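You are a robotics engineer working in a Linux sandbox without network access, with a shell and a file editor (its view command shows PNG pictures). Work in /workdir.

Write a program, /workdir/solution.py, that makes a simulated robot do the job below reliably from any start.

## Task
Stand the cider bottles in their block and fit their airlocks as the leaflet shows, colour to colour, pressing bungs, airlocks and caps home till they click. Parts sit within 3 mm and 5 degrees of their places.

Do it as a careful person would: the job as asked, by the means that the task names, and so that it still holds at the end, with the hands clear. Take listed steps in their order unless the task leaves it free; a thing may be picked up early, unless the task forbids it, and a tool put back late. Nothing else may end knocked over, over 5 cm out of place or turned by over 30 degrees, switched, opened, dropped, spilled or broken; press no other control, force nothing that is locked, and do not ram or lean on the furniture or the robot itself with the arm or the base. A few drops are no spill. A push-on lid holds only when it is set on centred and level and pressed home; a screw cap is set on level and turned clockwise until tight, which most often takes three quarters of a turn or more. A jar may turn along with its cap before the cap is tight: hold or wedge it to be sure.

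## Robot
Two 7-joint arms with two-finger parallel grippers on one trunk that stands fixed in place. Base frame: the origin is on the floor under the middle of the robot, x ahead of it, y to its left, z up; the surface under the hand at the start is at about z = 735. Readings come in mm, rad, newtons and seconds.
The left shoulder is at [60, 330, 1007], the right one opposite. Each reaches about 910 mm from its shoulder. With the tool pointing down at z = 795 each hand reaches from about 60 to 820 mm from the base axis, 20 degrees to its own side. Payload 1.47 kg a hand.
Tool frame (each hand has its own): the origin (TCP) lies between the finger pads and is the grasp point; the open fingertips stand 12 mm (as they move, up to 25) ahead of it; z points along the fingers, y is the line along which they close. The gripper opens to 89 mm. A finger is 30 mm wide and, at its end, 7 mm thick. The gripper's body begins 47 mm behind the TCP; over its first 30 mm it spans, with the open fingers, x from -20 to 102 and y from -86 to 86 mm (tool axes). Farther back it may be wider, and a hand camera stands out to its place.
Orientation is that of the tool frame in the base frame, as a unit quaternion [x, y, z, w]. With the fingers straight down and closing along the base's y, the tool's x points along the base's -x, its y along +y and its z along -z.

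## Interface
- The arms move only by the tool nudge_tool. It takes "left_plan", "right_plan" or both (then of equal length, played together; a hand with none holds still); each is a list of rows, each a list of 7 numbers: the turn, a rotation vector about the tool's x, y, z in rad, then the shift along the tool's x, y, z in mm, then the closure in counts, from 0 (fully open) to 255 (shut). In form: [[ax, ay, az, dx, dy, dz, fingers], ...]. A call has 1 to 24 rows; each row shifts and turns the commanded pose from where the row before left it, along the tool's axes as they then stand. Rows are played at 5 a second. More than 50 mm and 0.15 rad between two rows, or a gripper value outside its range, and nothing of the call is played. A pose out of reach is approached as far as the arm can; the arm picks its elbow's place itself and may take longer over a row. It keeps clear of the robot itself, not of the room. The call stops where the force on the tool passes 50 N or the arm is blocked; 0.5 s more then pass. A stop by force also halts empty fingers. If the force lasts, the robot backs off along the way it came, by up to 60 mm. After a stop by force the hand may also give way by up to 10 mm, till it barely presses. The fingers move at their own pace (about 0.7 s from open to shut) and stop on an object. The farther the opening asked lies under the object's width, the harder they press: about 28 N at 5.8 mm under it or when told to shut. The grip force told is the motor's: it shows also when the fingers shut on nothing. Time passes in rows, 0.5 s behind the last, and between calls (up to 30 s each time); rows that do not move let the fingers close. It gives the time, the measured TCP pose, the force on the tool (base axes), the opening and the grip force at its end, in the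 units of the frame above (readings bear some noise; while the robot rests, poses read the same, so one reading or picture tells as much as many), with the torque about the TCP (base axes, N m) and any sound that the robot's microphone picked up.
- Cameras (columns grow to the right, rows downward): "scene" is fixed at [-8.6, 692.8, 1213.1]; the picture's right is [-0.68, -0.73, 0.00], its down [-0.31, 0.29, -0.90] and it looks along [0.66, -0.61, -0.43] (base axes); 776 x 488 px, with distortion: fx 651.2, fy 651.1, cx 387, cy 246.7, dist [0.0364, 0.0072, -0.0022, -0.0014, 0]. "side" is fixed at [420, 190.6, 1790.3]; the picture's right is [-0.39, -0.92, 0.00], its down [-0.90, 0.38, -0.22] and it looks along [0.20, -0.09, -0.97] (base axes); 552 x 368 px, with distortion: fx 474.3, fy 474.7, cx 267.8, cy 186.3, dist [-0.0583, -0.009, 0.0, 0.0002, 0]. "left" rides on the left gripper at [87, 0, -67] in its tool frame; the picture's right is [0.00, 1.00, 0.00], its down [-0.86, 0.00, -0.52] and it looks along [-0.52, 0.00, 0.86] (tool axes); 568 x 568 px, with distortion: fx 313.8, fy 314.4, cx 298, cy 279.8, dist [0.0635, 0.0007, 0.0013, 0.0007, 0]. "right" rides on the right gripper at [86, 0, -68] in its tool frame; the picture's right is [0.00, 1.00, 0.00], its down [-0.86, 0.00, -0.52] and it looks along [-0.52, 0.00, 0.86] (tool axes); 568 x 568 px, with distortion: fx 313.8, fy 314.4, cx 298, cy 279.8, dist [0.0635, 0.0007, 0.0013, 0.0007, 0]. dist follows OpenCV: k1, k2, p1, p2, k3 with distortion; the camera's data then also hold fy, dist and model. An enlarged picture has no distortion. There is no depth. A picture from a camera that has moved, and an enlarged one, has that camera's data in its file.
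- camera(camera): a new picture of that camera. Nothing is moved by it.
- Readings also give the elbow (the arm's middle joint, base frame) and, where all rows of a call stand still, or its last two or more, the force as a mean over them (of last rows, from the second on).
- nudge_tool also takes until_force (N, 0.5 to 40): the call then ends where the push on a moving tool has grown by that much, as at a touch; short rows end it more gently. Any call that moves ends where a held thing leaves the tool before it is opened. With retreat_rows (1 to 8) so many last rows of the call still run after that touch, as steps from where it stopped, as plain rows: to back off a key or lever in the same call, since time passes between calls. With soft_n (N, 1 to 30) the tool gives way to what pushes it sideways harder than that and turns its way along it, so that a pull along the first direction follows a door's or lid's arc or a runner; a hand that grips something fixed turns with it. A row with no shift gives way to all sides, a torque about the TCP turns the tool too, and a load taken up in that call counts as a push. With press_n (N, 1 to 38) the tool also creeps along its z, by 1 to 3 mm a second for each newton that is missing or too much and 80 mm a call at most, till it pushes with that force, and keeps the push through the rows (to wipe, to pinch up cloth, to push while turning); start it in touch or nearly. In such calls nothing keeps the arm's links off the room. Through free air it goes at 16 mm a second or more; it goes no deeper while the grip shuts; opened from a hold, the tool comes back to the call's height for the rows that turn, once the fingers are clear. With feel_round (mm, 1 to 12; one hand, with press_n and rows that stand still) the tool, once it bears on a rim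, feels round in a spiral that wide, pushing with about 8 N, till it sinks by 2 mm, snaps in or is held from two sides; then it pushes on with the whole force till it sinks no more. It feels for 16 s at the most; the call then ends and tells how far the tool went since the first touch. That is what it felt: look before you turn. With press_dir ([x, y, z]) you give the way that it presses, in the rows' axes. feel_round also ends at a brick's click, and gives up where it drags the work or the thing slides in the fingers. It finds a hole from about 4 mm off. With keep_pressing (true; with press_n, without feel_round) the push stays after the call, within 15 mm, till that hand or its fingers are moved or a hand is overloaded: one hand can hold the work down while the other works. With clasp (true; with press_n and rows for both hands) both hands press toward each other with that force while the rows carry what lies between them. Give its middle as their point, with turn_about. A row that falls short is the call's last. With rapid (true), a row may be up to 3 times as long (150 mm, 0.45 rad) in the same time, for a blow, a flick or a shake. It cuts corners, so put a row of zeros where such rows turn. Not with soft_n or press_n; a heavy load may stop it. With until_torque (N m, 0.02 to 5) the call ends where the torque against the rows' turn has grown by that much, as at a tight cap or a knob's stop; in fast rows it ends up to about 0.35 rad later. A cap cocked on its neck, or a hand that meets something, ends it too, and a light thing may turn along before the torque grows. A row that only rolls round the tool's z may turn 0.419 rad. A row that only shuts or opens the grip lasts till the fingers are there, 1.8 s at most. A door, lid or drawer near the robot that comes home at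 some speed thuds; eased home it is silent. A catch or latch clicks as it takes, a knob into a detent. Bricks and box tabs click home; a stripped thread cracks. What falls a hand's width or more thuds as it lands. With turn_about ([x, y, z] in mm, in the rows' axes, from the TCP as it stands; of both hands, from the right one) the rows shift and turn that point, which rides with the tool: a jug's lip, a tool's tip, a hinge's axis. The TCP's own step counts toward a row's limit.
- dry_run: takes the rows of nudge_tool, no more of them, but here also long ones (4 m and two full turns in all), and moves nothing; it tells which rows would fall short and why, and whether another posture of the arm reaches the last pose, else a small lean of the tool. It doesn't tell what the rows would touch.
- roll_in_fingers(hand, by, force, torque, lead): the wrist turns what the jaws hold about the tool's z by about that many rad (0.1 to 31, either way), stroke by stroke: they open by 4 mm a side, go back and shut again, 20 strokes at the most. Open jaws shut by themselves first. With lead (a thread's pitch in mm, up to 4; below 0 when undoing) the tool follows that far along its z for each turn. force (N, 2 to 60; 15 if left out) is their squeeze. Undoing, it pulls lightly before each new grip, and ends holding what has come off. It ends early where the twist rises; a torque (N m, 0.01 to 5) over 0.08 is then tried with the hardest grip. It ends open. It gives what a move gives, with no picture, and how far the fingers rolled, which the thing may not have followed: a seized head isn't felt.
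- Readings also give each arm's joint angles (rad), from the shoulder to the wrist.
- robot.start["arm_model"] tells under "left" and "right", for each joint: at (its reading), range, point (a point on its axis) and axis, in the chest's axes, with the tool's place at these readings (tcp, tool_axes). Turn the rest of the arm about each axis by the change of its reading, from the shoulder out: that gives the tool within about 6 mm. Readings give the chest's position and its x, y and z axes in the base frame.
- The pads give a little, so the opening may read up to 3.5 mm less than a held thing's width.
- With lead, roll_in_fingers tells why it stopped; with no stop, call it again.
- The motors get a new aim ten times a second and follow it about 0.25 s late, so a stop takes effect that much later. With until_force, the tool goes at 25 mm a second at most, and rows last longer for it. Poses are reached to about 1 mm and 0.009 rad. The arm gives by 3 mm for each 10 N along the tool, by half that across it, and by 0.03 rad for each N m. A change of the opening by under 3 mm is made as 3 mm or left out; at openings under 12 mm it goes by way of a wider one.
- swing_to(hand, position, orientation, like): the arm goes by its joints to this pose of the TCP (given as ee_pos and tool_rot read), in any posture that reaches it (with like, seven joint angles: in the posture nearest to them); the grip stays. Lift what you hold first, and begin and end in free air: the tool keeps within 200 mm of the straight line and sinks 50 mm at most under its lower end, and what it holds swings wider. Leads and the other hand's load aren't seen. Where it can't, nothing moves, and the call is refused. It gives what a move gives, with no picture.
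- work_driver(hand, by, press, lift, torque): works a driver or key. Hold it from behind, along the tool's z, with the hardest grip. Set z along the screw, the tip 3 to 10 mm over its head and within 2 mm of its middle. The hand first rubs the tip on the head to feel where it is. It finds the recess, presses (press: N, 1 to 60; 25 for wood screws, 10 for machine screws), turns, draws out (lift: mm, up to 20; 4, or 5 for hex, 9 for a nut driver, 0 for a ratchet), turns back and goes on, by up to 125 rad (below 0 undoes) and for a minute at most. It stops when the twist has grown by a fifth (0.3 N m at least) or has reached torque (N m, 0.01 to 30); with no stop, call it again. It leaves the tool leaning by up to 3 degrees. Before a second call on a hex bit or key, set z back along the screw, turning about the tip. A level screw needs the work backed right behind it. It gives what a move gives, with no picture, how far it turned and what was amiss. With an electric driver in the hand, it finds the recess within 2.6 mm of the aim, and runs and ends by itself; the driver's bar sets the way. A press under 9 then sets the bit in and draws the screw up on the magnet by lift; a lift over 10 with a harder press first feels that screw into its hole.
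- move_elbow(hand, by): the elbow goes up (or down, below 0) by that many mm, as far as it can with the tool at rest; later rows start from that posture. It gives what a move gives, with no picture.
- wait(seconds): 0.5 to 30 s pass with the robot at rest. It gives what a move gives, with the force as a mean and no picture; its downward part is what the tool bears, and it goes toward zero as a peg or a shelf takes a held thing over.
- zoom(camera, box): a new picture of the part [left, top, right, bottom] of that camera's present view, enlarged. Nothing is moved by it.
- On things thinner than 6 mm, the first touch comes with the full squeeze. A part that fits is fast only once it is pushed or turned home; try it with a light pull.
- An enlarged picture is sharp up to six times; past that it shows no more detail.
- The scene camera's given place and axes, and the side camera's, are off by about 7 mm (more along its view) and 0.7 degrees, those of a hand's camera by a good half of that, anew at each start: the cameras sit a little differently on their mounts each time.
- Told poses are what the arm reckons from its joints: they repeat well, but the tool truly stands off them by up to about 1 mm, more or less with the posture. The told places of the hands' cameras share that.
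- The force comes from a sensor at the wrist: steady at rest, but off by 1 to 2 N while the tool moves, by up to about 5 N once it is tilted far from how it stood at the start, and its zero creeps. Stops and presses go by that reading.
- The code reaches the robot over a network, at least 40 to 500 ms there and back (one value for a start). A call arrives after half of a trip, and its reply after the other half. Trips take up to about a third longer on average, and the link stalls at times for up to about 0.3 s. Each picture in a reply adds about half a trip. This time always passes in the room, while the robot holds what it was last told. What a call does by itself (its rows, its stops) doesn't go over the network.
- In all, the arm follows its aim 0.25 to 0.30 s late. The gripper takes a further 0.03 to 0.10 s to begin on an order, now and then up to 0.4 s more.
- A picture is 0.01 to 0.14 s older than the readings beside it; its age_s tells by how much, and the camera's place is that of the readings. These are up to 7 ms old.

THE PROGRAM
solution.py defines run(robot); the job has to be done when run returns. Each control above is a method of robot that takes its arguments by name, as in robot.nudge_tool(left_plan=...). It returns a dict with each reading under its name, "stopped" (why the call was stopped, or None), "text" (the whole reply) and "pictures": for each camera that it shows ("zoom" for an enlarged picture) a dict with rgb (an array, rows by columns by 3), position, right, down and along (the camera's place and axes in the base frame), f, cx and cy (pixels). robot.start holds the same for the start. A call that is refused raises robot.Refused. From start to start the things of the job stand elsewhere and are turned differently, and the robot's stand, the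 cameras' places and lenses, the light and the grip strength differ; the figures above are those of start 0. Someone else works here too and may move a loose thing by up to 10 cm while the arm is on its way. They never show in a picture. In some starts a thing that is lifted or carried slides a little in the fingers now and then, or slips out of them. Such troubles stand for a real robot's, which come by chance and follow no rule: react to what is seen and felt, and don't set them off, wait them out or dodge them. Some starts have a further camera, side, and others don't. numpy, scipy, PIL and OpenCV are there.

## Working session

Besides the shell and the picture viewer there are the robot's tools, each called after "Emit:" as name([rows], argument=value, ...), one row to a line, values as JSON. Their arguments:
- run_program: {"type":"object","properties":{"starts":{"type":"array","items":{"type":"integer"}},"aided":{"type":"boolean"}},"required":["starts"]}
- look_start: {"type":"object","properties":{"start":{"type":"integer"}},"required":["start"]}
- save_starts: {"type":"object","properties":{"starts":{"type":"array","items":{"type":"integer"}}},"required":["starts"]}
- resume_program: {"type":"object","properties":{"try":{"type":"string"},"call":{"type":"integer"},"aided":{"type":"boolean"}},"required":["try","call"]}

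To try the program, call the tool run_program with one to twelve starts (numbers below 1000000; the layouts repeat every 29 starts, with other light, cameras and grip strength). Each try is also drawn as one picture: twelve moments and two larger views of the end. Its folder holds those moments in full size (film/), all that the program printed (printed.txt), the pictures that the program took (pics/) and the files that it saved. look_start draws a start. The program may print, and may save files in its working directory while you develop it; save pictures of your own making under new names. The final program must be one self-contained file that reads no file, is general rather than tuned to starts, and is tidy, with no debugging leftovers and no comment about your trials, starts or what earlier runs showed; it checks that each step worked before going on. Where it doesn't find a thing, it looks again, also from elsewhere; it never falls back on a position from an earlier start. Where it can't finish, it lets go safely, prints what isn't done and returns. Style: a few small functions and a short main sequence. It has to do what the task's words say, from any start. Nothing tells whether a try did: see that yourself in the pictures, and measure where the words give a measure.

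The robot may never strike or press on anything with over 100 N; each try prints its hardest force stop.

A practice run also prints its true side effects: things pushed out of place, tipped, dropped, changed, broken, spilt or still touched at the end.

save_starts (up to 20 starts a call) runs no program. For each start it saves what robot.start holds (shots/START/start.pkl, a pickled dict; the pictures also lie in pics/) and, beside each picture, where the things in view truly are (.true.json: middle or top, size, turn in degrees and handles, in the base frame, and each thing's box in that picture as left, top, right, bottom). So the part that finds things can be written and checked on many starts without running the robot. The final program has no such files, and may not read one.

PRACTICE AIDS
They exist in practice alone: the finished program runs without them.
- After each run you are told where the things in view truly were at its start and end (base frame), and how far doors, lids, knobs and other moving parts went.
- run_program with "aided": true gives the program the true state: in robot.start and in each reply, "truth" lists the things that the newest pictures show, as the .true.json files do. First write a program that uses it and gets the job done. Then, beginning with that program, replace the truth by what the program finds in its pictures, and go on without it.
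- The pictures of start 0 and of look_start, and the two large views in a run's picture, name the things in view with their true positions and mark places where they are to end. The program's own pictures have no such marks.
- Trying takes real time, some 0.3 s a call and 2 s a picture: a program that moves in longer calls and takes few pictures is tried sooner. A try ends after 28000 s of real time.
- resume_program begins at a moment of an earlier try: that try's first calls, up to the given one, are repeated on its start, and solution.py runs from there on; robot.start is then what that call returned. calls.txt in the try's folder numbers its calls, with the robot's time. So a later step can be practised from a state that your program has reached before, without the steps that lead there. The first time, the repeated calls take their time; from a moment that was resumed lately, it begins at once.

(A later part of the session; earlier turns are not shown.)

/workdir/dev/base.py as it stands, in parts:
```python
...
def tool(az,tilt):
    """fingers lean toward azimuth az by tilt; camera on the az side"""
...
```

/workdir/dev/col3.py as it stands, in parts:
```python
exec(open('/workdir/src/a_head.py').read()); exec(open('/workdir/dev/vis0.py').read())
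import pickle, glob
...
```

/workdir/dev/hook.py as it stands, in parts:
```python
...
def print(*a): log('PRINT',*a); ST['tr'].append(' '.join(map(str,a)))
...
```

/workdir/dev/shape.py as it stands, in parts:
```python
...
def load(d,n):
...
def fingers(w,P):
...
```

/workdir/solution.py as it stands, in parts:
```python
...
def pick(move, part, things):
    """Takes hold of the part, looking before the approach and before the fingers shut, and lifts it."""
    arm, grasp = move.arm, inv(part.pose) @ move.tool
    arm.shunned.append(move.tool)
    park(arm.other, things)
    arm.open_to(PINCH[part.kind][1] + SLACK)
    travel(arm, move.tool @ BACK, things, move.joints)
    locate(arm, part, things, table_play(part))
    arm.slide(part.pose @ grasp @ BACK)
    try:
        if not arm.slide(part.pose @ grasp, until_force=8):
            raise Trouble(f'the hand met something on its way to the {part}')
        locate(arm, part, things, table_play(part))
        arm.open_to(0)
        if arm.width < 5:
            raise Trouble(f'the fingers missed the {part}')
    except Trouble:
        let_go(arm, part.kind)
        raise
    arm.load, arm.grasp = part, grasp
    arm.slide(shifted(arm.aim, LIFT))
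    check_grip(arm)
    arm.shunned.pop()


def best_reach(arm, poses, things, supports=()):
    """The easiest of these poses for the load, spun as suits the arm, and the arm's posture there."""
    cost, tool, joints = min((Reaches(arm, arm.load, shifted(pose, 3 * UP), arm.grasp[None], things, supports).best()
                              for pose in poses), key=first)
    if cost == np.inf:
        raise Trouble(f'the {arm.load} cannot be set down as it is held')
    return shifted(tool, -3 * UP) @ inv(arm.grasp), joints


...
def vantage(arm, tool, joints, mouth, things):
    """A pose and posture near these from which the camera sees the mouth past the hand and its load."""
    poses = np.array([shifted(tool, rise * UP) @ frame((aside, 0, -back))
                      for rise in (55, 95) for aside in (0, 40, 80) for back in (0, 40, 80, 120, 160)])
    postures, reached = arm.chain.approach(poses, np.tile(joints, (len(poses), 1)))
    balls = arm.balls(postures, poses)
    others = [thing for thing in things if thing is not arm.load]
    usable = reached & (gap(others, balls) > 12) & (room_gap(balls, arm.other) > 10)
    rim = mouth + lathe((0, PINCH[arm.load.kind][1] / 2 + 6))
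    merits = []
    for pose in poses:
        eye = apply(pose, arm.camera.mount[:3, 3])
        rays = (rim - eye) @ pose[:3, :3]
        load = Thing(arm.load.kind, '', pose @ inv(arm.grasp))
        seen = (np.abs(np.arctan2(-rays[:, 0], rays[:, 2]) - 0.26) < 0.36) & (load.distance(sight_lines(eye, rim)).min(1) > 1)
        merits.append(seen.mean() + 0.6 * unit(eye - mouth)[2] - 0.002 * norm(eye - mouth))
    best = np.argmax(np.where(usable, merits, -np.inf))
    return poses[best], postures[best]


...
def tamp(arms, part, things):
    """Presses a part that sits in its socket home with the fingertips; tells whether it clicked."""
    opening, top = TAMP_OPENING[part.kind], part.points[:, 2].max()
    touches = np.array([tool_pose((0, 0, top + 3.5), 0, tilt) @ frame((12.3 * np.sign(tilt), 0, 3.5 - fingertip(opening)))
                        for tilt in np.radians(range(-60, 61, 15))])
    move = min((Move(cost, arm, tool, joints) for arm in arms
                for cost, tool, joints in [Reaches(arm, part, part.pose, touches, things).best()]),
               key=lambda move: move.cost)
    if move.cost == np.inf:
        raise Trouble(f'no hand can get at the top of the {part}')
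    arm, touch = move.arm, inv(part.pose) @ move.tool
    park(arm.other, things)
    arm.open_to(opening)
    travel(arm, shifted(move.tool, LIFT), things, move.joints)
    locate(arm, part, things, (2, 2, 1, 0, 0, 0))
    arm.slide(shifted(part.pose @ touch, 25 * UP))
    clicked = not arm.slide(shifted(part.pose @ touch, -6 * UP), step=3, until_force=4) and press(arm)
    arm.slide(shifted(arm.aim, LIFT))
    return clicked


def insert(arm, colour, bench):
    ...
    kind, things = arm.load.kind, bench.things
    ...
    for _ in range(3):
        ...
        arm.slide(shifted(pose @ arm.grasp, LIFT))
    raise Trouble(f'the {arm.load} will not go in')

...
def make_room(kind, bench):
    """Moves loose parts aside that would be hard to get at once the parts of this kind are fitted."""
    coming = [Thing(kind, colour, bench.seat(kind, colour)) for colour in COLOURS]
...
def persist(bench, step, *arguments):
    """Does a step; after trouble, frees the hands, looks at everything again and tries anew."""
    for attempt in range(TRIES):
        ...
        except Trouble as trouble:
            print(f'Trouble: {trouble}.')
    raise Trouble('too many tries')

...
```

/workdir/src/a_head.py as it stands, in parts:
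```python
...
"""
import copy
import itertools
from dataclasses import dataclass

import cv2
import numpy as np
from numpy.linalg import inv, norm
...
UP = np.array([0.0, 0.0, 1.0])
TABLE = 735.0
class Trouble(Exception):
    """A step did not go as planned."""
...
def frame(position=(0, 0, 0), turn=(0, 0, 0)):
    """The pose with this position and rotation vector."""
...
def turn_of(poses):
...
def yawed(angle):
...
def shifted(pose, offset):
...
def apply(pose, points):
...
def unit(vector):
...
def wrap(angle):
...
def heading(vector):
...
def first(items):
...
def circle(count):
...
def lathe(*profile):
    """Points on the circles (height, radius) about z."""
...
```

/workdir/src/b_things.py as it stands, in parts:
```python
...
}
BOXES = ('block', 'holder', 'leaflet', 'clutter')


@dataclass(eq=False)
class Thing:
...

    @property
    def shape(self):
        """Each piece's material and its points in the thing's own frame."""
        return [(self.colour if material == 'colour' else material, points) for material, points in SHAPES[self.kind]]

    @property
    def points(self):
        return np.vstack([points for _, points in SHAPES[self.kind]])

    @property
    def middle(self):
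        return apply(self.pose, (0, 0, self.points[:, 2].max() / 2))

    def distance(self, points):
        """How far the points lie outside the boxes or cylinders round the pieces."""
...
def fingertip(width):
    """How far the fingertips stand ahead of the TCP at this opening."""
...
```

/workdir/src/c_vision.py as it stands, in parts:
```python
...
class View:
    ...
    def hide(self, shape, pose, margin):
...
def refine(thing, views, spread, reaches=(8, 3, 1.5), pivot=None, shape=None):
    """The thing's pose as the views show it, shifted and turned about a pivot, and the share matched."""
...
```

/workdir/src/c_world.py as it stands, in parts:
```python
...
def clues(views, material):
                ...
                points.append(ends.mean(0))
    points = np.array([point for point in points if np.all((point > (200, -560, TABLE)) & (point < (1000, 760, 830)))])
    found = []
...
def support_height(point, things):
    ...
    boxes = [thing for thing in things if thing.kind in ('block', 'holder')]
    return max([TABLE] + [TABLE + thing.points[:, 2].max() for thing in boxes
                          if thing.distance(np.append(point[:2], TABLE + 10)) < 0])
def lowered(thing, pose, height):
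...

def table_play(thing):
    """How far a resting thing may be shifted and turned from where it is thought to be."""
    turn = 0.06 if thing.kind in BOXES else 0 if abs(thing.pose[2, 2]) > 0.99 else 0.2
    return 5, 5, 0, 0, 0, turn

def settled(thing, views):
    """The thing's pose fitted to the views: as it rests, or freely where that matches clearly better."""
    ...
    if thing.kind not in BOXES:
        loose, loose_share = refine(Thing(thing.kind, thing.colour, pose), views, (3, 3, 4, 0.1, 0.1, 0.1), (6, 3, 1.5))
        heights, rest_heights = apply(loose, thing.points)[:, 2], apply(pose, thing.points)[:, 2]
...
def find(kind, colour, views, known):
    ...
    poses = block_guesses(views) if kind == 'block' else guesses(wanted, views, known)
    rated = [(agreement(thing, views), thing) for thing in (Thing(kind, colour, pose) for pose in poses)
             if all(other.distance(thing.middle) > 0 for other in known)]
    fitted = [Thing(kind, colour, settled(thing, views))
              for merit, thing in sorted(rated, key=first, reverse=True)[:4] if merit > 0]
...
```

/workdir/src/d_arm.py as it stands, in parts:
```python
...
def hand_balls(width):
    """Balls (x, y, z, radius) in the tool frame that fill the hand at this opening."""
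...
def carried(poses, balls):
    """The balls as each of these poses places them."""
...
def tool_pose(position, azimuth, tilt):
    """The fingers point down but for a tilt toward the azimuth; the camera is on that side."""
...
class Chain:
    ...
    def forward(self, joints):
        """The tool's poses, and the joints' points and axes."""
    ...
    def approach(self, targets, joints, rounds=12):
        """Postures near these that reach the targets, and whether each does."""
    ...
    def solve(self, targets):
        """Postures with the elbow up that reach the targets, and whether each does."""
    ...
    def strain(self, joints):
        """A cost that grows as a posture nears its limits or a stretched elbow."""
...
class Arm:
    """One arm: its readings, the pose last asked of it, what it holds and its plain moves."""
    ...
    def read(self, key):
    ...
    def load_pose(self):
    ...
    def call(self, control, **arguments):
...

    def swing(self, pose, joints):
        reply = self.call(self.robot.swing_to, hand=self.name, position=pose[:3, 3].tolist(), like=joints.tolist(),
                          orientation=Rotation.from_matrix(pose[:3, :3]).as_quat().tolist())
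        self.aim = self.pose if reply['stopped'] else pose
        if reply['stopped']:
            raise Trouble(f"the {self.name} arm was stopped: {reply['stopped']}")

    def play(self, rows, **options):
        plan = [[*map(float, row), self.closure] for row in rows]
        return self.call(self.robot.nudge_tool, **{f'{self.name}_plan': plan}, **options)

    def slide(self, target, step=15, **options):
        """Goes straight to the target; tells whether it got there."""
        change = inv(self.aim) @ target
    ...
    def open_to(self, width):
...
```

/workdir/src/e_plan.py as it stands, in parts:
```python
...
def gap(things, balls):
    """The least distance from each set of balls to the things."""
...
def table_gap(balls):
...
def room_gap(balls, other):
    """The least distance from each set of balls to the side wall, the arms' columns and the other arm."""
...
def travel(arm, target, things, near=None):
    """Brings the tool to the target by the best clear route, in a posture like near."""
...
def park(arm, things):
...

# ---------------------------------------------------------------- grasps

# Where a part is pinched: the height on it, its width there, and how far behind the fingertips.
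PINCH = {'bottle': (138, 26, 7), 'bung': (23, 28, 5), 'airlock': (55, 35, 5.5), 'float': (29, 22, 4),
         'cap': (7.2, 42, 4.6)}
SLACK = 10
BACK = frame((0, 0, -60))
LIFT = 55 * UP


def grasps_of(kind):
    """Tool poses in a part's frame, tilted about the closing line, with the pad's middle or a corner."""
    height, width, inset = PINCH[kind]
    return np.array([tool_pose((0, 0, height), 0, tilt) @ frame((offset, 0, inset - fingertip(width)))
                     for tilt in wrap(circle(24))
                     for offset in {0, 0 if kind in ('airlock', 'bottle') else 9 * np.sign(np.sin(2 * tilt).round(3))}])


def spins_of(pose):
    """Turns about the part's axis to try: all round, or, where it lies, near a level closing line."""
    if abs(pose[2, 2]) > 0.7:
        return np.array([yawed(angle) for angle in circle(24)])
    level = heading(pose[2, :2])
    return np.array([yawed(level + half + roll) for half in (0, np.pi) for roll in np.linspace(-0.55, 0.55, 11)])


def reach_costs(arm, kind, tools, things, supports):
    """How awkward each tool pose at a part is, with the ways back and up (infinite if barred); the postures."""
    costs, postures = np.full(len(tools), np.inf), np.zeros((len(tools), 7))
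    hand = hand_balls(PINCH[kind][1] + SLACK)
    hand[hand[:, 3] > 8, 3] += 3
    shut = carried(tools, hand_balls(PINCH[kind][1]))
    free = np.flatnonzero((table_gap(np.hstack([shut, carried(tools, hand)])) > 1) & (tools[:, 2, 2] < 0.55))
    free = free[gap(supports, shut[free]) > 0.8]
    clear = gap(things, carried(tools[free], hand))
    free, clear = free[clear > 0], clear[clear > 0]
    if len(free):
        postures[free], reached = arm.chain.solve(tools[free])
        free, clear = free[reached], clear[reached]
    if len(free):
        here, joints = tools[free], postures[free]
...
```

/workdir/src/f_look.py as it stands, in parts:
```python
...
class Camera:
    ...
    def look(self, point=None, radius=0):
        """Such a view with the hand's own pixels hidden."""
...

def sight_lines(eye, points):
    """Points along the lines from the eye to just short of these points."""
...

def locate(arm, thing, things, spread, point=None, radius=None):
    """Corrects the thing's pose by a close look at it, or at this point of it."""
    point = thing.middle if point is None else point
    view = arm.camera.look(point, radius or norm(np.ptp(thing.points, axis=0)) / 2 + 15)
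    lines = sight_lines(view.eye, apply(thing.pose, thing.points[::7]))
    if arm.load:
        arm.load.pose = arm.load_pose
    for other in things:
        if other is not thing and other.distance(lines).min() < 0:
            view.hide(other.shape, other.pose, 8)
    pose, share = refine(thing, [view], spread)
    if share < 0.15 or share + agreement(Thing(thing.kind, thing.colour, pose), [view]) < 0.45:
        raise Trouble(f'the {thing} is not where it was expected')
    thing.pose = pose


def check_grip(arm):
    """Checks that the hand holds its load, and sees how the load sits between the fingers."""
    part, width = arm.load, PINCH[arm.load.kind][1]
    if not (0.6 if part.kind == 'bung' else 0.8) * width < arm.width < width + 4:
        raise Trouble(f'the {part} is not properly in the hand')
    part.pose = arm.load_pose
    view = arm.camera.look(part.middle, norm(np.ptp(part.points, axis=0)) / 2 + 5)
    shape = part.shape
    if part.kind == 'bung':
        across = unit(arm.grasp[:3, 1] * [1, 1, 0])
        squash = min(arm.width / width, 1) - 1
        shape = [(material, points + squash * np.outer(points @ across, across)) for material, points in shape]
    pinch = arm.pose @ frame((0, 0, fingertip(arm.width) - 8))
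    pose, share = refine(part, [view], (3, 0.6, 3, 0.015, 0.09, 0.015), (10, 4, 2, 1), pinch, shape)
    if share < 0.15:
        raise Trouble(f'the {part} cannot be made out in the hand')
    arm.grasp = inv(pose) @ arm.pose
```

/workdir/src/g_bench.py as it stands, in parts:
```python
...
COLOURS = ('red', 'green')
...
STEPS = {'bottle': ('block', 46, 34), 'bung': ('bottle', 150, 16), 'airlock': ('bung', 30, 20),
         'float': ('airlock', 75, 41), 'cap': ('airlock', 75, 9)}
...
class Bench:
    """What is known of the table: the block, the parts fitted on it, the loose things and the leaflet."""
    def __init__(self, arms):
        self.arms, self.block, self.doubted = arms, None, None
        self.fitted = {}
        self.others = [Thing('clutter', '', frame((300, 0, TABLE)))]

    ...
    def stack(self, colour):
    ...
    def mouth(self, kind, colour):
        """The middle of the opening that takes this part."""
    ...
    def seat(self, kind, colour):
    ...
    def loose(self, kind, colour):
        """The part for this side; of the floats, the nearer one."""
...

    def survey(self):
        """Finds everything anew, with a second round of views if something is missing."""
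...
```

```bash
cd /workdir; cp -r src dev/src_bak2; python3 - <<'E'
p='src/a_head.py'; s=open(p).read()
s=s.replace("""import copy
import itertools
from dataclasses import dataclass
""","""import copy
import itertools
from collections import namedtuple
from contextlib import suppress
from dataclasses import dataclass
""")
open(p,'w').write(s)

p='src/b_things.py'; s=open(p).read()
s=s.replace("""BOXES = ('block', 'holder', 'leaflet', 'clutter')
""","""BOXES = ('block', 'holder', 'leaflet', 'clutter')
# The inner radius of the parts that look alike both ways up but for their open lower end.
BORES = {'float': 9.5, 'cap': 18}
""")
s=s.replace("""    @property
    def middle(self):
        return apply(self.pose, (0, 0, self.points[:, 2].max() / 2))
""","""    @property
    def height(self):
        return self.points[:, 2].max()

    @property
    def middle(self):
        return apply(self.pose, self.height / 2 * UP)

    def at(self, pose):
        return Thing(self.kind, self.colour, pose)

    def turned_over(self):
        return self.at(self.pose @ frame(self.height * UP, (np.pi, 0, 0)))
""")
open(p,'w').write(s)

p='src/c_world.py'; s=open(p).read()
s=s.replace("np.all((point > (200, -560, TABLE)) & (point < (1000, 760, 830)))","np.all((point > (260, -560, TABLE)) & (point < (1000, 760, 830)))")
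s=s.replace("TABLE + thing.points[:, 2].max() for thing in boxes","TABLE + thing.height for thing in boxes")
s=s.replace("refine(Thing(thing.kind, thing.colour, pose), views, (3, 3, 4","refine(thing.at(pose), views, (3, 3, 4")
s=s.replace("for thing in (Thing(kind, colour, pose) for pose in poses)","for thing in map(wanted.at, poses)")
s=s.replace("fitted = [Thing(kind, colour, settled(thing, views))","fitted = [thing.at(settled(thing, views))")
s=s.replace('''def table_play(thing):
    """How far a resting thing may be shifted and turned from where it is thought to be."""
    turn = 0.06 if thing.kind in BOXES else 0 if abs(thing.pose[2, 2]) > 0.99 else 0.2
    return 5, 5, 0, 0, 0, turn''','''def table_play(thing, rise=0):
    """How far a resting thing may be shifted and turned from where it is thought to be."""
    turn = 0.06 if thing.kind in BOXES else 0 if abs(thing.pose[2, 2]) > 0.99 else 0.2
    return 5, 5, rise, 0, 0, turn''')
open(p,'w').write(s)

p='src/d_arm.py'; s=open(p).read()
s=s.replace('''    def swing(self, pose, joints):
        reply = self.call(self.robot.swing_to, hand=self.name, position=pose[:3, 3].tolist(), like=joints.tolist(),
                          orientation=Rotation.from_matrix(pose[:3, :3]).as_quat().tolist())
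        self.aim = self.pose if reply['stopped'] else pose
        if reply['stopped']:
            raise Trouble(f"the {self.name} arm was stopped: {reply['stopped']}")
''','''    def swing(self, pose, joints):
        """Goes to the pose by the joints or, where that is refused, along the same curve by the tool."""
        try:
            reply = self.call(self.robot.swing_to, hand=self.name, position=pose[:3, 3].tolist(), like=joints.tolist(),
                              orientation=Rotation.from_matrix(pose[:3, :3]).as_quat().tolist())
            arrived = not reply['stopped']
        except Trouble:
            curve = self.chain.forward(np.linspace(self.joints, joints, 4)[1:-1])[0]
            arrived = all(self.slide(stop) for stop in (*curve, pose))
        self.aim = pose if arrived else self.pose
        if not arrived:
            raise Trouble(f'the {self.name} arm was stopped on its way')
''')
open(p,'w').write(s)

p='src/e_plan.py'; s=open(p).read()
i=s.index('# ---------------------------------------------------------------- grasps')
s=s[:i]+'''# ---------------------------------------------------------------- grasps

# How a part is pinched: its width there, how far behind the fingertips, the heights on it (the usual one first)
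# and how far from the pads' middle it may sit.
Pinch = namedtuple('Pinch', 'width inset heights offsets')
PINCH = {'bottle': Pinch(26, 7, (138,), (0,)),
         'bung': Pinch(28, 5, (23, 21), (0, -9, 9)),
         'airlock': Pinch(35, 5.5, (55,), (0,)),
         'float': Pinch(22, 4, (29, 31, 17), (0, -9, 9)),
         'cap': Pinch(42, 4.6, (7.2, 4), (0, -9, 9))}
SLACK = 10
BACK = frame((0, 0, -60))
LIFT = 55 * UP


def grasps_of(kind):
    """Tool poses in a part's frame, tilted about the closing line, and their costs.

    A part whose ends look alike is only taken so that the camera sees one of them on the way.
    """
    width, inset, heights, offsets = PINCH[kind]
    tilts = [tilt for tilt in wrap(circle(24)) if kind not in BORES or abs(np.cos(tilt - 0.54)) > 0.42]
    grips = list(itertools.product(heights, tilts, offsets))
    grasps = [tool_pose(height * UP, 0, tilt) @ frame((offset, 0, inset - fingertip(width)))
              for height, tilt, offset in grips]
    return np.array(grasps), np.array([0.5 * (height != heights[0]) + 0.5 * bool(offset) for height, _, offset in grips])


def spins_of(pose):
    """Turns about the part's axis to try: all round, or, where it lies, near a level closing line."""
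    if abs(pose[2, 2]) > 0.7:
        return np.array([yawed(angle) for angle in circle(24)])
    level = heading(pose[2, :2])
    return np.array([yawed(level + half + roll) for half in (0, np.pi) for roll in np.linspace(-0.55, 0.55, 11)])


def reach_costs(arm, kind, tools, things, supports):
    """How awkward each tool pose at a part is, with the ways back and up (infinite if barred); the postures."""
    costs, postures = np.full(len(tools), np.inf), np.zeros((len(tools), 7))
    shut, hand = hand_balls(PINCH[kind].width), hand_balls(PINCH[kind].width + SLACK)
    hand[hand[:, 3] > 8, 3] += 3
    free = np.flatnonzero((table_gap(carried(tools, np.vstack([shut, hand]))) > 1) & (tools[:, 2, 2] < 0.55))
    free = free[gap(supports, carried(tools[free], shut)) > 0.8]
    clear = gap(things, carried(tools[free], hand))
    free, clear = free[clear > 0], clear[clear > 0]
    if len(free):
        postures[free], reached = arm.chain.solve(tools[free])
        free, clear = free[reached], clear[reached]
    if len(free):
        here, joints = tools[free], postures[free]
        cost = 2 * (1 + here[:, 2, 2]) + arm.chain.strain(joints)
        for there in (here @ BACK, shifted(here, LIFT)):
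            nearby, reached = arm.chain.approach(there, joints, 6)
            reached &= room_gap(arm.balls(nearby, there), arm.other) > 10
            clear = np.min([clear] + [gap(things, carried(poses, hand)) for poses in (there, (here + there) / 2)], 0)
            cost += np.where(reached, np.sum((nearby - joints) ** 2, 1) + arm.chain.strain(nearby) / 2, np.inf)
        for failed in arm.shunned:
            change = inv(failed) @ here
            cost += 2 * ((norm(change[:, :3, 3], axis=1) < 30) & (norm(turn_of(change), axis=1) < 0.5))
        costs[free] = np.where(clear > 0, cost + 6 / (np.abs(clear) + 1), np.inf)
    return costs, postures


@dataclass
class Move:
    """An arm's tool pose and posture at a part; spot is where to put the part if not at its goal."""
    cost: float
    arm: Arm = None
    tool: np.ndarray = None
    joints: np.ndarray = None
    spot: np.ndarray = None


def cheapest(moves):
    return min(moves, key=lambda move: move.cost, default=Move(np.inf))


class Reaches:
    """An arm's tool poses at a part in this pose, for each grasp and each spin, with their costs and postures."""

    def __init__(self, arm, part, pose, things, supports=(), grasps=None):
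        self.arm, self.part = arm, part
        self.grasps, extra = grasps_of(part.kind) if grasps is None else (grasps, np.zeros(len(grasps)))
        self.tools = pose @ spins_of(pose) @ self.grasps[:, None]
        things = [thing for thing in things if thing is not part and thing not in supports]
        costs, postures = reach_costs(arm, part.kind, self.tools.reshape(-1, 4, 4), things, supports)
        self.costs = costs.reshape(self.tools.shape[:2]) + extra[:, None]
        self.postures = postures.reshape(*self.costs.shape, 7)

    def best(self, extra=0):
        costs = self.costs + extra
        index = np.unravel_index(np.argmin(costs), costs.shape)
        return Move(costs[index], self.arm, self.tools[index], self.postures[index])

    def best_toward(self, goal, things, supports=()):
        """The best move that also serves for setting the part at the goal."""
        usable = np.isfinite(self.costs).any(1)
        extra = np.full(self.costs.shape, np.inf)
        if usable.any():
            places = Reaches(self.arm, self.part, goal, things, supports, self.grasps[usable])
            extra[usable] = places.costs.min(1, keepdims=True)
        return self.best(extra)


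def direct_move(arms, part, start, goal, things, supports=()):
    """The best way for one arm to take the part at start and, if there is a goal, to set it there."""
    picks = [Reaches(arm, part, start, things) for arm in arms]
    return cheapest(reach.best() if goal is None else reach.best_toward(goal, things, supports) for reach in picks)


def free_spots(part, things):
    """Places on the table between the arms, the roomiest first."""
    spots = np.array([(x, y, TABLE + 20) for x in range(380, 641, 20) for y in range(-300, 301, 20)], float)
    room = np.min([thing.distance(spots) - (25 if thing.kind in ('bottle', 'block') else 0)
                   for thing in things if thing is not part], 0)
    merit = np.minimum(room, 85) - 0.1 * np.hypot(spots[:, 0] - 470, spots[:, 1])
    for _ in range(4):
        spot = spots[np.argmax(merit)]
        merit[norm(spots - spot, axis=1) < 110] = -np.inf
        yield np.array([*spot[:2], TABLE])


def resting_poses(part, spot):
    """Poses in which the part may be put down at the spot: an airlock only lies, a bottle only stands."""
    lying = [lowered(part, frame(spot, (0, 0, angle)) @ frame((-part.height / 2, 0, 0), (0, np.pi / 2, 0)), TABLE)
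             for angle in circle(4)]
    return [frame(spot)] * (part.kind != 'airlock') + lying * (part.kind != 'bottle')


def relay_move(arms, part, goal, things, supports=(), coming=()):
    """The best way to put the part down where it can be taken to the goal from, also with the coming things."""
    best, later = Move(np.inf), [*things, *coming]
    picks = [Reaches(arm, part, part.pose, things) for arm in arms]
    for spot in free_spots(part, later):
        for pose in resting_poses(part, spot):
            move = cheapest(reach.best_toward(pose, things) for reach in picks)
            move.spot = pose
            if move.cost + 0.5 < best.cost:
                move.cost += direct_move(arms, part, pose, goal, later, supports).cost
                best = cheapest([best, move])
        if best.cost < 8:
            break
    return best


def plan_move(arms, part, goal, things, supports):
    """The next move of the part: straight to its goal or, if that is awkward, to a better spot."""
    move = direct_move(arms, part, part.pose, goal, things, supports)
    if move.cost > (3 if part.kind != 'airlock' and part.pose[2, 2] > 0.9 else 5):
        move = cheapest([move, relay_move(arms, part, goal, things, supports)])
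    if move.cost == np.inf:
        move = relay_move(arms, part, None, things)
    if move.cost == np.inf:
        raise Trouble(f'no hand can get at the {part}')
    return move
'''
open(p,'w').write(s)

p='src/f_look.py'; s=open(p).read()
i=s.index('def locate(')
s=s[:i]+'''def locate(arm, thing, things, spread, point=None, radius=None):
    """Corrects the thing's pose by a close look at it, or at this point of it; returns the view."""
    point = thing.middle if point is None else point
    view = arm.camera.look(point, radius or norm(np.ptp(thing.points, axis=0)) / 2 + 15)
    lines = sight_lines(view.eye, apply(thing.pose, thing.points[::7]))
    if arm.load:
        arm.load.pose = arm.load_pose
    for other in things:
        if other is not thing and other.distance(lines).min() < 0:
            view.hide(other.shape, other.pose, 8)
    pose, share = refine(thing, [view], spread)
    if share < 1.5 * LEAST_SHARE[thing.kind]:
        starts = [thing.at(shifted(thing.pose, offset)) for offset in lathe((0, 2.2 * spread[0]))[::5]]
        pose, share = max([(pose, share)] + [refine(start, [view], spread) for start in starts], key=lambda fit: fit[1])
    if share < LEAST_SHARE[thing.kind]:
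        raise Trouble(f'the {thing} is not where it was expected')
    thing.pose = pose
    return view


def is_turned_over(part, view):
    """Whether the end of the part that faces the camera is open where it should be closed, or the reverse."""
    lower_end = (view.eye - part.middle) @ part.pose[:3, 2] < 0
    bore = [('any', lathe((0, BORES[part.kind])))]
    _, share = refine(part if lower_end else part.turned_over(), [view], (0.2, 0.2, 0.2, 0, 0, 0), (1,), shape=bore)
    return (share > 0.4) != lower_end


def check_grip(arm):
    """Checks that the hand holds its load, and sees how the load sits between the fingers."""
    part, width = arm.load, PINCH[arm.load.kind].width
    if not (0.6 if part.kind == 'bung' else 0.8) * width < arm.width < width + 4:
        raise Trouble(f'the {part} is not properly in the hand')
    part.pose = arm.load_pose
    take = arm.camera.look if part.kind == 'bottle' else arm.camera.shoot
    view = take(part.middle, norm(np.ptp(part.points, axis=0)) / 2 + 8)
    shape = part.shape
    if part.kind == 'bung':
        across = unit(arm.grasp[:3, 1] * [1, 1, 0])
        squash = min(arm.width / width, 1) - 1
        shape = [(material, points + squash * np.outer(points @ across, across)) for material, points in shape]
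    pinch = arm.pose @ frame((0, 0, fingertip(arm.width) - 8))
    pose, share = refine(part, [view], (3, 0.6, 3, 0.015, 0.09, 0.015), (10, 4, 2, 1), pinch, shape)
    if share < LEAST_SHARE[part.kind]:
        pose, share = refine(part, [view], (6, 0.6, 6, 0.03, 0.3, 0.03), (24, 10, 4, 2, 1), pinch, shape)
    if share < LEAST_SHARE[part.kind]:
        raise Trouble(f'the {part} cannot be made out in the hand')
    arm.grasp = inv(pose) @ arm.pose
'''
s=s.replace('''def sight_lines(eye, points):''','''# The share of its outline that a close look has to show of a thing.
LEAST_SHARE = {'block': 0.3, 'bottle': 0.2, 'bung': 0.35, 'airlock': 0.33, 'float': 0.27, 'cap': 0.3}


def sight_lines(eye, points):''')
open(p,'w').write(s)
E
cat > src/h_job.py <<'E'
# ---------------------------------------------------------------- handling parts

TRIES = 6
FLOAT_FALL = 19
FORCES = {'bottle': (8,), 'bung': (20, 28, 38), 'airlock': (20, 28, 38), 'float': (), 'cap': (20, 28, 38)}
# The parts that click, with the opening at which the fingertips bear on their tops.
TAMP_OPENING = {'bung': 8, 'airlock': 27, 'cap': 10}


def let_go(arm):
    arm.open_to(max(PINCH[arm.load.kind].width, arm.width) + SLACK)
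    arm.load = None
    arm.slide(arm.aim @ BACK)


def set_down(arm):
    """Lowers the load straight down till it bears, and lets go."""
    part = arm.load
    if arm.width > 5:
        arm.slide(lowered(part, arm.load_pose, TABLE - 6) @ arm.grasp, step=3, until_force=4)
    part.pose = lowered(part, arm.load_pose, TABLE)
    let_go(arm)


def close_on(arm, part, grasp, things):
    """Goes the last of the way to the part, makes sure that it is still there and shuts the fingers."""
    arm.slide(part.pose @ grasp @ BACK)
    if not arm.slide(part.pose @ grasp, until_force=8):
        raise Trouble(f'the hand met something on its way to the {part}')
    locate(arm, part, things, table_play(part, 1))
    if norm((arm.pose - part.pose @ grasp)[:2, 3]) > 3:
        arm.slide(part.pose @ grasp, step=3, until_force=8)
    error = inv(arm.pose) @ part.pose @ grasp
    arm.open_to(0)
    if arm.width < 5:
        arm.open_to(PINCH[part.kind].width + SLACK)
        raise Trouble(f'the fingers missed the {part}')
    arm.load, arm.grasp = part, grasp @ inv(frame(error[:3, 3] * (1, 0, 1), turn_of(error) * (0, 1, 0)))


def pick(move, part, things):
    """Takes hold of the part and lifts it; gives False if a close look shows it the other way round."""
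    arm, grasp = move.arm, inv(part.pose) @ move.tool
    park(arm.other, things)
    arm.open_to(PINCH[part.kind].width + SLACK)
    arm.shunned.append(move.tool)
    travel(arm, move.tool @ BACK, things, move.joints)
    view = locate(arm, part, things, table_play(part, 1))
    if part.kind in BORES and is_turned_over(part, view):
        part.pose = part.turned_over().pose
        return False
    try:
        close_on(arm, part, grasp, things)
        arm.slide(shifted(arm.aim, LIFT))
        check_grip(arm)
    except Trouble:
        set_down(arm) if arm.load else arm.slide(move.tool @ BACK)
        raise
    arm.shunned.pop()
    return True


def best_reach(arm, poses, things, supports=()):
    """The easiest of these poses for the load, spun as suits the arm, and the arm's posture there."""
    move = cheapest(Reaches(arm, arm.load, shifted(pose, 3 * UP), things, supports, arm.grasp[None]).best()
                    for pose in poses)
    if move.cost == np.inf:
        raise Trouble(f'the {arm.load} cannot be set down as it is held')
    return shifted(move.tool, -3 * UP) @ inv(arm.grasp), move.joints


def line_up(arm, pose, height, joints, things):
    """Brings the load this high over the pose, with a last look at how it is held."""
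    travel(arm, shifted(pose @ arm.grasp, LIFT), things, joints)
    arm.slide(shifted(pose @ arm.grasp, height * UP))
    check_grip(arm)
    arm.slide(shifted(pose @ arm.grasp, height * UP), step=5)


def put_down(arm, poses, things):
    pose, joints = best_reach(arm, poses, things)
    line_up(arm, pose, 10, joints, things)
    set_down(arm)


def vantage(arm, tool, joints, mouth, things):
    """A pose and posture near these from which the camera sees the mouth past the hand and its load."""
    eye, poses = arm.camera.mount[:3, 3], []
    pitches = (0,) if arm.load.kind == 'bottle' else (0, -0.3, 0.3, -0.6, 0.6)
    for pitch, angle, distance in itertools.product(pitches, (0.05, 0.2, 0.35, 0.5), (180, 230, 280, 340)):
        turned = tool @ frame(turn=(0, pitch, 0))
        target = apply(turned, eye + distance * np.array([-np.sin(angle), 0, np.cos(angle)]))
        poses.append(shifted(turned, mouth - target))
    poses = np.array(poses)
    postures, reached = arm.chain.approach(poses, np.tile(joints, (len(poses), 1)))
    balls = arm.balls(postures, poses)
    others = [thing for thing in things if thing is not arm.load]
    usable = reached & (gap(others, balls) > 15) & (table_gap(balls) > 15) & (room_gap(balls, arm.other) > 10)
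    rim = mouth + lathe((2, PINCH[arm.load.kind].width / 2 + 8))
    merits = -0.1 * norm(postures - joints, axis=1)
    for index, pose in enumerate(poses):
        lines = sight_lines(apply(pose, eye), rim)
        seen = np.all([thing.distance(lines).min(1) > 1 for thing in (arm.load.at(pose @ inv(arm.grasp)), *others)], 0)
        sight = apply(pose, eye) - mouth
        merits[index] += 2 * seen.mean() + 0.6 * unit(sight)[2] - 0.002 * norm(sight)
    if not usable.any():
        raise Trouble(f'the hand cannot look at the place for the {arm.load}')
    best = np.argmax(np.where(usable, merits, -np.inf))
    return poses[best], postures[best]


def push_down(arm, force, **options):
    """Pushes straight down with this force; gives the reply."""
    reply = arm.play([np.zeros(6)] * 8, press_n=force, press_dir=(-arm.pose[2, :3]).tolist(), **options)
    arm.aim = arm.pose
    return reply


def press(arm, kind):
    """Presses ever harder; tells whether there was a click."""
    height = arm.pose[2, 3]
    for force in FORCES[kind]:
        reply = push_down(arm, force, soft_n=2)
        if 'snap' in (reply.get('heard') or ''):
            return True
        if reply['stopped'] or arm.pose[2, 3] < height - 8:
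            break
    return False


def tamp(arms, part, things):
    """Presses a part that sits in its socket home with the fingertips; tells whether it clicked."""
    opening = TAMP_OPENING[part.kind]
    touches = np.array([tool_pose((part.height + 3.5) * UP, 0, tilt)
                        @ frame((12.3 * np.sign(tilt), 0, 3.5 - fingertip(opening)))
                        for tilt in np.radians(range(-60, 61, 15))])
    move = cheapest(Reaches(arm, part, part.pose, things, grasps=touches).best() for arm in arms)
    if move.cost == np.inf:
        raise Trouble(f'no hand can get at the top of the {part}')
    arm, touch = move.arm, inv(part.pose) @ move.tool
    park(arm.other, things)
    arm.open_to(opening)
    travel(arm, shifted(move.tool, LIFT), things, move.joints)
    locate(arm, part, things, (2, 2, 1, 0, 0, 0))
    arm.slide(shifted(part.pose @ touch, 25 * UP))
    clicked = not arm.slide(shifted(part.pose @ touch, -6 * UP), step=3, until_force=4) and press(arm, part.kind)
    arm.slide(shifted(arm.aim, LIFT))
    return clicked


def insert(arm, colour, bench):
    """Brings the load into its socket: by sight and, when that has failed once, also by feel."""
    kind, things = arm.load.kind, bench.things
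    socket, fall = bench.socket(kind, colour), FLOAT_FALL * (kind == 'float')
    depth = STEPS[kind][2] - fall
    for attempt in range(3):
        pose, joints = best_reach(arm, [shifted(bench.seat(kind, colour), fall * UP)], things, bench.stack(colour))
        lookout, posture = vantage(arm, pose @ arm.grasp, joints, bench.mouth(kind, colour), things)
        travel(arm, lookout, things, posture)
        locate(arm, socket, things, (4, 4, 0.7, 0, 0, 0.02) if kind == 'bottle' else (4, 4, 0.7, 0.012, 0.012, 0),
               bench.mouth(kind, colour), 110 if kind == 'bottle' else 45)
        pose[:3, 3] = bench.mouth(kind, colour) - depth * UP
        line_up(arm, pose, depth + 10, joints, things)
        arm.slide(shifted(pose @ arm.grasp, (0 if fall else -6) * UP), step=3, until_force=4)
        inside = pose[2, 3] + max(depth - 8, 4.5)
        if attempt and not fall and arm.load_pose[2, 3] > inside:
            push_down(arm, 10, feel_round=4)
        if arm.width > 5 and arm.load_pose[2, 3] < inside:
            return
        arm.slide(shifted(pose @ arm.grasp, LIFT))
        check_grip(arm)
    raise Trouble(f'the {arm.load} will not go in')


def fetch(kind, colour, bench):
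    """Gets a part into a hand that can fit it, by way of better spots on the table where need be."""
    release = shifted(bench.seat(kind, colour), FLOAT_FALL * (kind == 'float') * UP)
    part = bench.loose(kind, colour)
    for _ in range(6):
        move = plan_move(bench.arms, part, release, bench.things, bench.stack(colour))
        if pick(move, part, bench.things):
            if move.spot is None:
                return move.arm
            put_down(move.arm, [move.spot], bench.things)
    raise Trouble(f'the {part} cannot be brought into a useful grip')


def fit(kind, colour, bench):
    """Fits one part, sees that it sits in its place and presses it till it has clicked."""
    if (kind, colour) not in bench.fitted:
        arm = fetch(kind, colour, bench)
        part = arm.load
        insert(arm, colour, bench)
        if not press(arm, kind) and kind in TAMP_OPENING:
            bench.unclicked.append(part)
        let_go(arm)
        bench.enter(part, colour)
        locate(arm, part, [], (2, 2, 0.7, 0, 0, 0))
        bench.doubted = None
    part = bench.fitted[kind, colour]
    if part in bench.unclicked and tamp(bench.arms, part, bench.things):
        bench.unclicked.remove(part)


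def make_room(kind, bench):
    """Moves loose parts aside that would be hard to get at once the parts of this kind are fitted."""
    coming = [Thing(kind, colour, bench.seat(kind, colour)) for colour in COLOURS]
    for part in [thing for thing in bench.others if thing.kind in STEPS]:
        cost = direct_move(bench.arms, part, part.pose, None, bench.things + coming).cost
        if cost > 5 and cost > direct_move(bench.arms, part, part.pose, None, bench.things).cost + 2:
            move = relay_move(bench.arms, part, None, bench.things, coming=coming)
            if move.cost < np.inf and pick(move, part, bench.things):
                put_down(move.arm, [move.spot], bench.things)


def free_hands(bench):
    """Puts down whatever a hand still holds: at a free spot or, failing that, where the hand is."""
    for arm in bench.arms:
        if arm.load and arm.width > 5:
            with suppress(Trouble):
                spots = free_spots(arm.load, bench.things)
                put_down(arm, [pose for spot in spots for pose in resting_poses(arm.load, spot)], bench.things)
        if arm.load and arm.width > 5:
            set_down(arm)
        arm.load = None


def persist(bench, step, *arguments):
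    """Does a step; after trouble, frees the hands, looks at everything again and tries anew."""
    for attempt in range(TRIES):
        try:
            if attempt or not bench.block:
                free_hands(bench)
                bench.survey()
            return step(*arguments, bench)
        except Trouble as trouble:
            print(f'Trouble: {trouble}.')
    raise Trouble('too many tries')


def finish(bench):
    """Takes the hands clear, empty, and tells what is not done."""
    with suppress(Trouble):
        free_hands(bench)
    for arm in bench.arms:
        with suppress(Trouble):
            park(arm, bench.things)
    for kind, colour in itertools.product(STEPS, COLOURS):
        if (kind, colour) not in bench.fitted:
            print(f'Not done: the {kind} of the {colour} side is not fitted.')
        elif bench.fitted[kind, colour] in bench.unclicked:
            print(f'Not sure: the {colour} {kind} was pressed hard, but no click was heard.')


def run(robot):
    readings = dict(robot.start)
    left, right = Arm(robot, 'left', readings), Arm(robot, 'right', readings)
    left.other, right.other = right, left
    bench = Bench([left, right])
    with suppress(Trouble):
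        for kind in STEPS:
            persist(bench, make_room, kind)
            for colour in COLOURS:
                persist(bench, fit, kind, colour)
    finish(bench)
E
python3 - <<'E'
p='/workdir/src/g_bench.py'; s=open(p).read()
s=s.replace("        self.fitted = {}\n","        self.fitted, self.unclicked = {}, []\n")
s=s.replace('''    def survey(self):''','''    def enter(self, part, colour):
        """Books the part as fitted, though in doubt till it has been seen there."""
        part.pose = self.seat(part.kind, colour)
        self.others.remove(part)
        self.doubted = part.kind, colour
        self.fitted[self.doubted] = part

    def survey(self):''')
open(p,'w').write(s)
E
cat dev/off.py; cat dev/x2.py
```

```text
import sys,pickle,time
for m in ('a_head','b_things','c_vision','d_arm','e_plan'): exec(open(f'/workdir/src/{m}.py').read())
exec(open('/workdir/dev/truth.py').read())
np.set_printoptions(precision=1,suppress=True,linewidth=220)
L=pickle.load(open('/workdir/dev/layouts.pkl','rb'))
def fake_arms(s):
    st=pickle.load(open(f'/workdir/shots/{s}/start.pkl','rb')); arms=[Arm(None,h,st) for h in('left','right')]
    arms[0].other,arms[1].other=arms[1],arms[0]
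    for a in arms:
        q,ok=a.chain.solve(tool_pose((280,460*a.side,1180),0,0)[None]); st[a.name+'_joint angles']=q[0]
    return arms
SEAT={'bung':134,'airlock':10,'float':53,'cap':64}
if __name__=='__main__':
  for s in map(int,sys.argv[1:]):
    arms=fake_arms(s); T=things_of_truth(L[s]); blk=[t for t in T if t.kind=='block'][0]; tower={'red':[blk],'green':[blk]}; t0=time.time(); line=f'{s:2d} '
    for kind in('bottle','bung','airlock','float','cap'):
        ps=[t for t in T if t.kind==kind]
        if kind=='bottle': ps.sort(key=lambda t:t.colour!='red')
        for col,p in zip(('red','green'),ps):
            tw=tower[col]
            goal=blk.pose@frame((-56 if col=='red' else 56,5.8,12)) if kind=='bottle' else tw[min(len(tw)-1,3)].pose@frame((0,0,SEAT[kind]))
            others=[t for t in T if t is not p and t not in tw[1:]]
            res=[]
            for a in arms:
                G=grasps_of(kind); tools,pk=spun_costs(a,p,p.pose,G,[t for t in T if t is not p]); _,pl=spun_costs(a,p,goal,G,others,[t for t in tw[1:] if t.kind!='float'])
                c=pk+(pl if kind=='bottle' else pl.min(1,keepdims=True)); b=np.unravel_index(np.argmin(c),c.shape)
                res.append((c[b],a.name[0],np.degrees(np.arcsin(G[b[0]][0,2])),pk.min(),pl.min()))
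            c=min(res); line+=f'|{kind[:2]} {c[1]}{c[0]:4.1f} {c[2]:3.0f}' if np.isfinite(c[0]) else f'|{kind[:2]} ({min(r[3] for r in res):3.1f},{min(r[4] for r in res):3.1f})'
            p.pose=goal; tw.append(p)
    print(line,f'{time.time()-t0:.0f}s',flush=True)
import pickle,time
from PIL import Image
np.set_printoptions(precision=1,suppress=True,linewidth=220)
SEAT={'bung':134,'airlock':10,'float':53,'cap':64}
ENTER={'bottle':34,'bung':16,'airlock':20,'float':22,'cap':11}
def rep(tag,arm):
    r=arm.readings; extra={k:r.pop(k)[:50] for k in('heard','stopped') if r.get(k)}
    print(f"  {tag} F={arm.read('force')} w={arm.width} g={arm.read('gripper_force')}",extra or '')
def snap(robot,name,cam,X=None,size=90):
    if X is None: p=robot.camera(camera=cam); 
    else:
        v=View(robot.start['pictures'][cam],(0,0),np.eye(4)); c=v.project(X); k=size/v.scale(X)
        p=robot.zoom(camera=cam,box=[int(x) for x in np.clip([*(c-k),*(c+k)],0,[*v.size,*v.size])])
    return p
def show(r,kind,X):
    for t in r.get('truth') or []:
        if kind in t['name'] and np.hypot(*(np.array(t['centre'])-X)[:2])<40 and (kind!='airlock' or t['name']==kind): print('   truth',t['centre'],t['yaw'],t['tilt'],t['foot_top_z'],'want',X)
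def run(robot):
    readings=dict(robot.start); arms=[Arm(robot,h,readings) for h in('left','right')]
    arms[0].other,arms[1].other=arms[1],arms[0]
    blk=[t for t in robot.start['truth'] if t['name']=='bottle block'][0]
    lay=[l for l in LAYOUTS.values() if any(t['name']=='bottle block' and np.abs(np.subtract(t['centre'],blk['centre'])).max()<2 for t in l)][0]
    T=things_of_truth(lay); blk=[t for t in T if t.kind=='block'][0]; tower={'red':[blk],'green':[blk]}
    for a in arms: park(a,T)
    for kind in ('bottle','bung','airlock','float','cap'):
        for col in('red','green'):
          p=[t for t in T if t.kind==kind and t.colour in(col,'') and t not in tower['red']][0]; tw=tower[col]
          goal=blk.pose@frame((-56 if col=='red' else 56,5.8,12)) if kind=='bottle' else tw[min(len(tw)-1,3)].pose@frame((0,0,SEAT[kind]))
          sup=tw[1:]
          while p not in tw:
            t0=time.time(); m=plan_move(arms,p,goal,T,sup); arm=m.arm; G=np.linalg.inv(p.pose)@m.tool
            print('==',col,kind,arm.name,round(m.cost,1),'phi',np.degrees(np.arctan2(G[2,0],-G[2,2])).round(),'relay' if m.spot is not None else '',f'{time.time()-t0:.1f}s')
            park(arm.other,T)
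            arm.open_to(PINCH[kind][1]+SLACK); travel(arm,m.tool@BACK,T,m.joints)
            show(snap(robot,'',arm.name),kind,apply(p.pose,(0,0,SHAPES[kind][-1][1][-1,2]/2)))
            arm.slide(m.tool,until_force=10)
            arm.open_to(0); rep('shut',arm)
            if arm.width<5: return
            arm.load,arm.grasp=p,np.linalg.inv(p.pose)@arm.pose
            arm.slide(shifted(arm.aim,LIFT)); rep('lifted',arm)
            dest=goal if m.spot is None else m.spot
            c,place,q=Reaches(arm,p,dest,G[None],T,sup if m.spot is None else(),np.eye(4)[None] if kind=='bottle' else None).best()
            place=place@np.linalg.inv(G)@arm.grasp
            travel(arm,shifted(place,LIFT),T,q)
            E=ENTER[kind] if m.spot is None else 0
            arm.slide(shifted(place,(E+5)*UP)); rep('hover',arm)
            mid=(0,0,SHAPES[kind][-1][1][-1,2]/2)
            show(snap(robot,'',arm.name),kind,apply(arm.pose@np.linalg.inv(arm.grasp),mid))
            arm.slide(shifted(arm.aim,-(E+5+(0 if kind=='float' and E else 6))*UP),step=3,until_force=4); rep(f'touch {(arm.pose-place)[:3,3]}',arm)
            if E and kind not in('float','bottle'):
              for n in (8,16,24,32,38):
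                r=arm.play([np.zeros(6)]*6,press_n=n,press_dir=(-arm.pose[2,:3]).tolist(),**({'soft_n':2} if col=='green' else {})); rep(f'press{n} {(arm.pose-place)[:3,3]} {np.degrees(Rotation.from_matrix(arm.pose[:3,:3]@place[:3,:3].T).as_rotvec())}',arm)
                if r.get('heard') or (arm.pose-place)[2,3]<-12: break
            arm.aim=arm.pose
            arm.open_to(PINCH[kind][1]+SLACK); rep('open',arm); arm.load=None
            arm.slide(arm.aim@BACK); p.pose=dest
            if m.spot is None: tw.append(p)
            show(snap(robot,'',arm.name),kind,apply(dest,mid))
    for a in arms: park(a,T)
```

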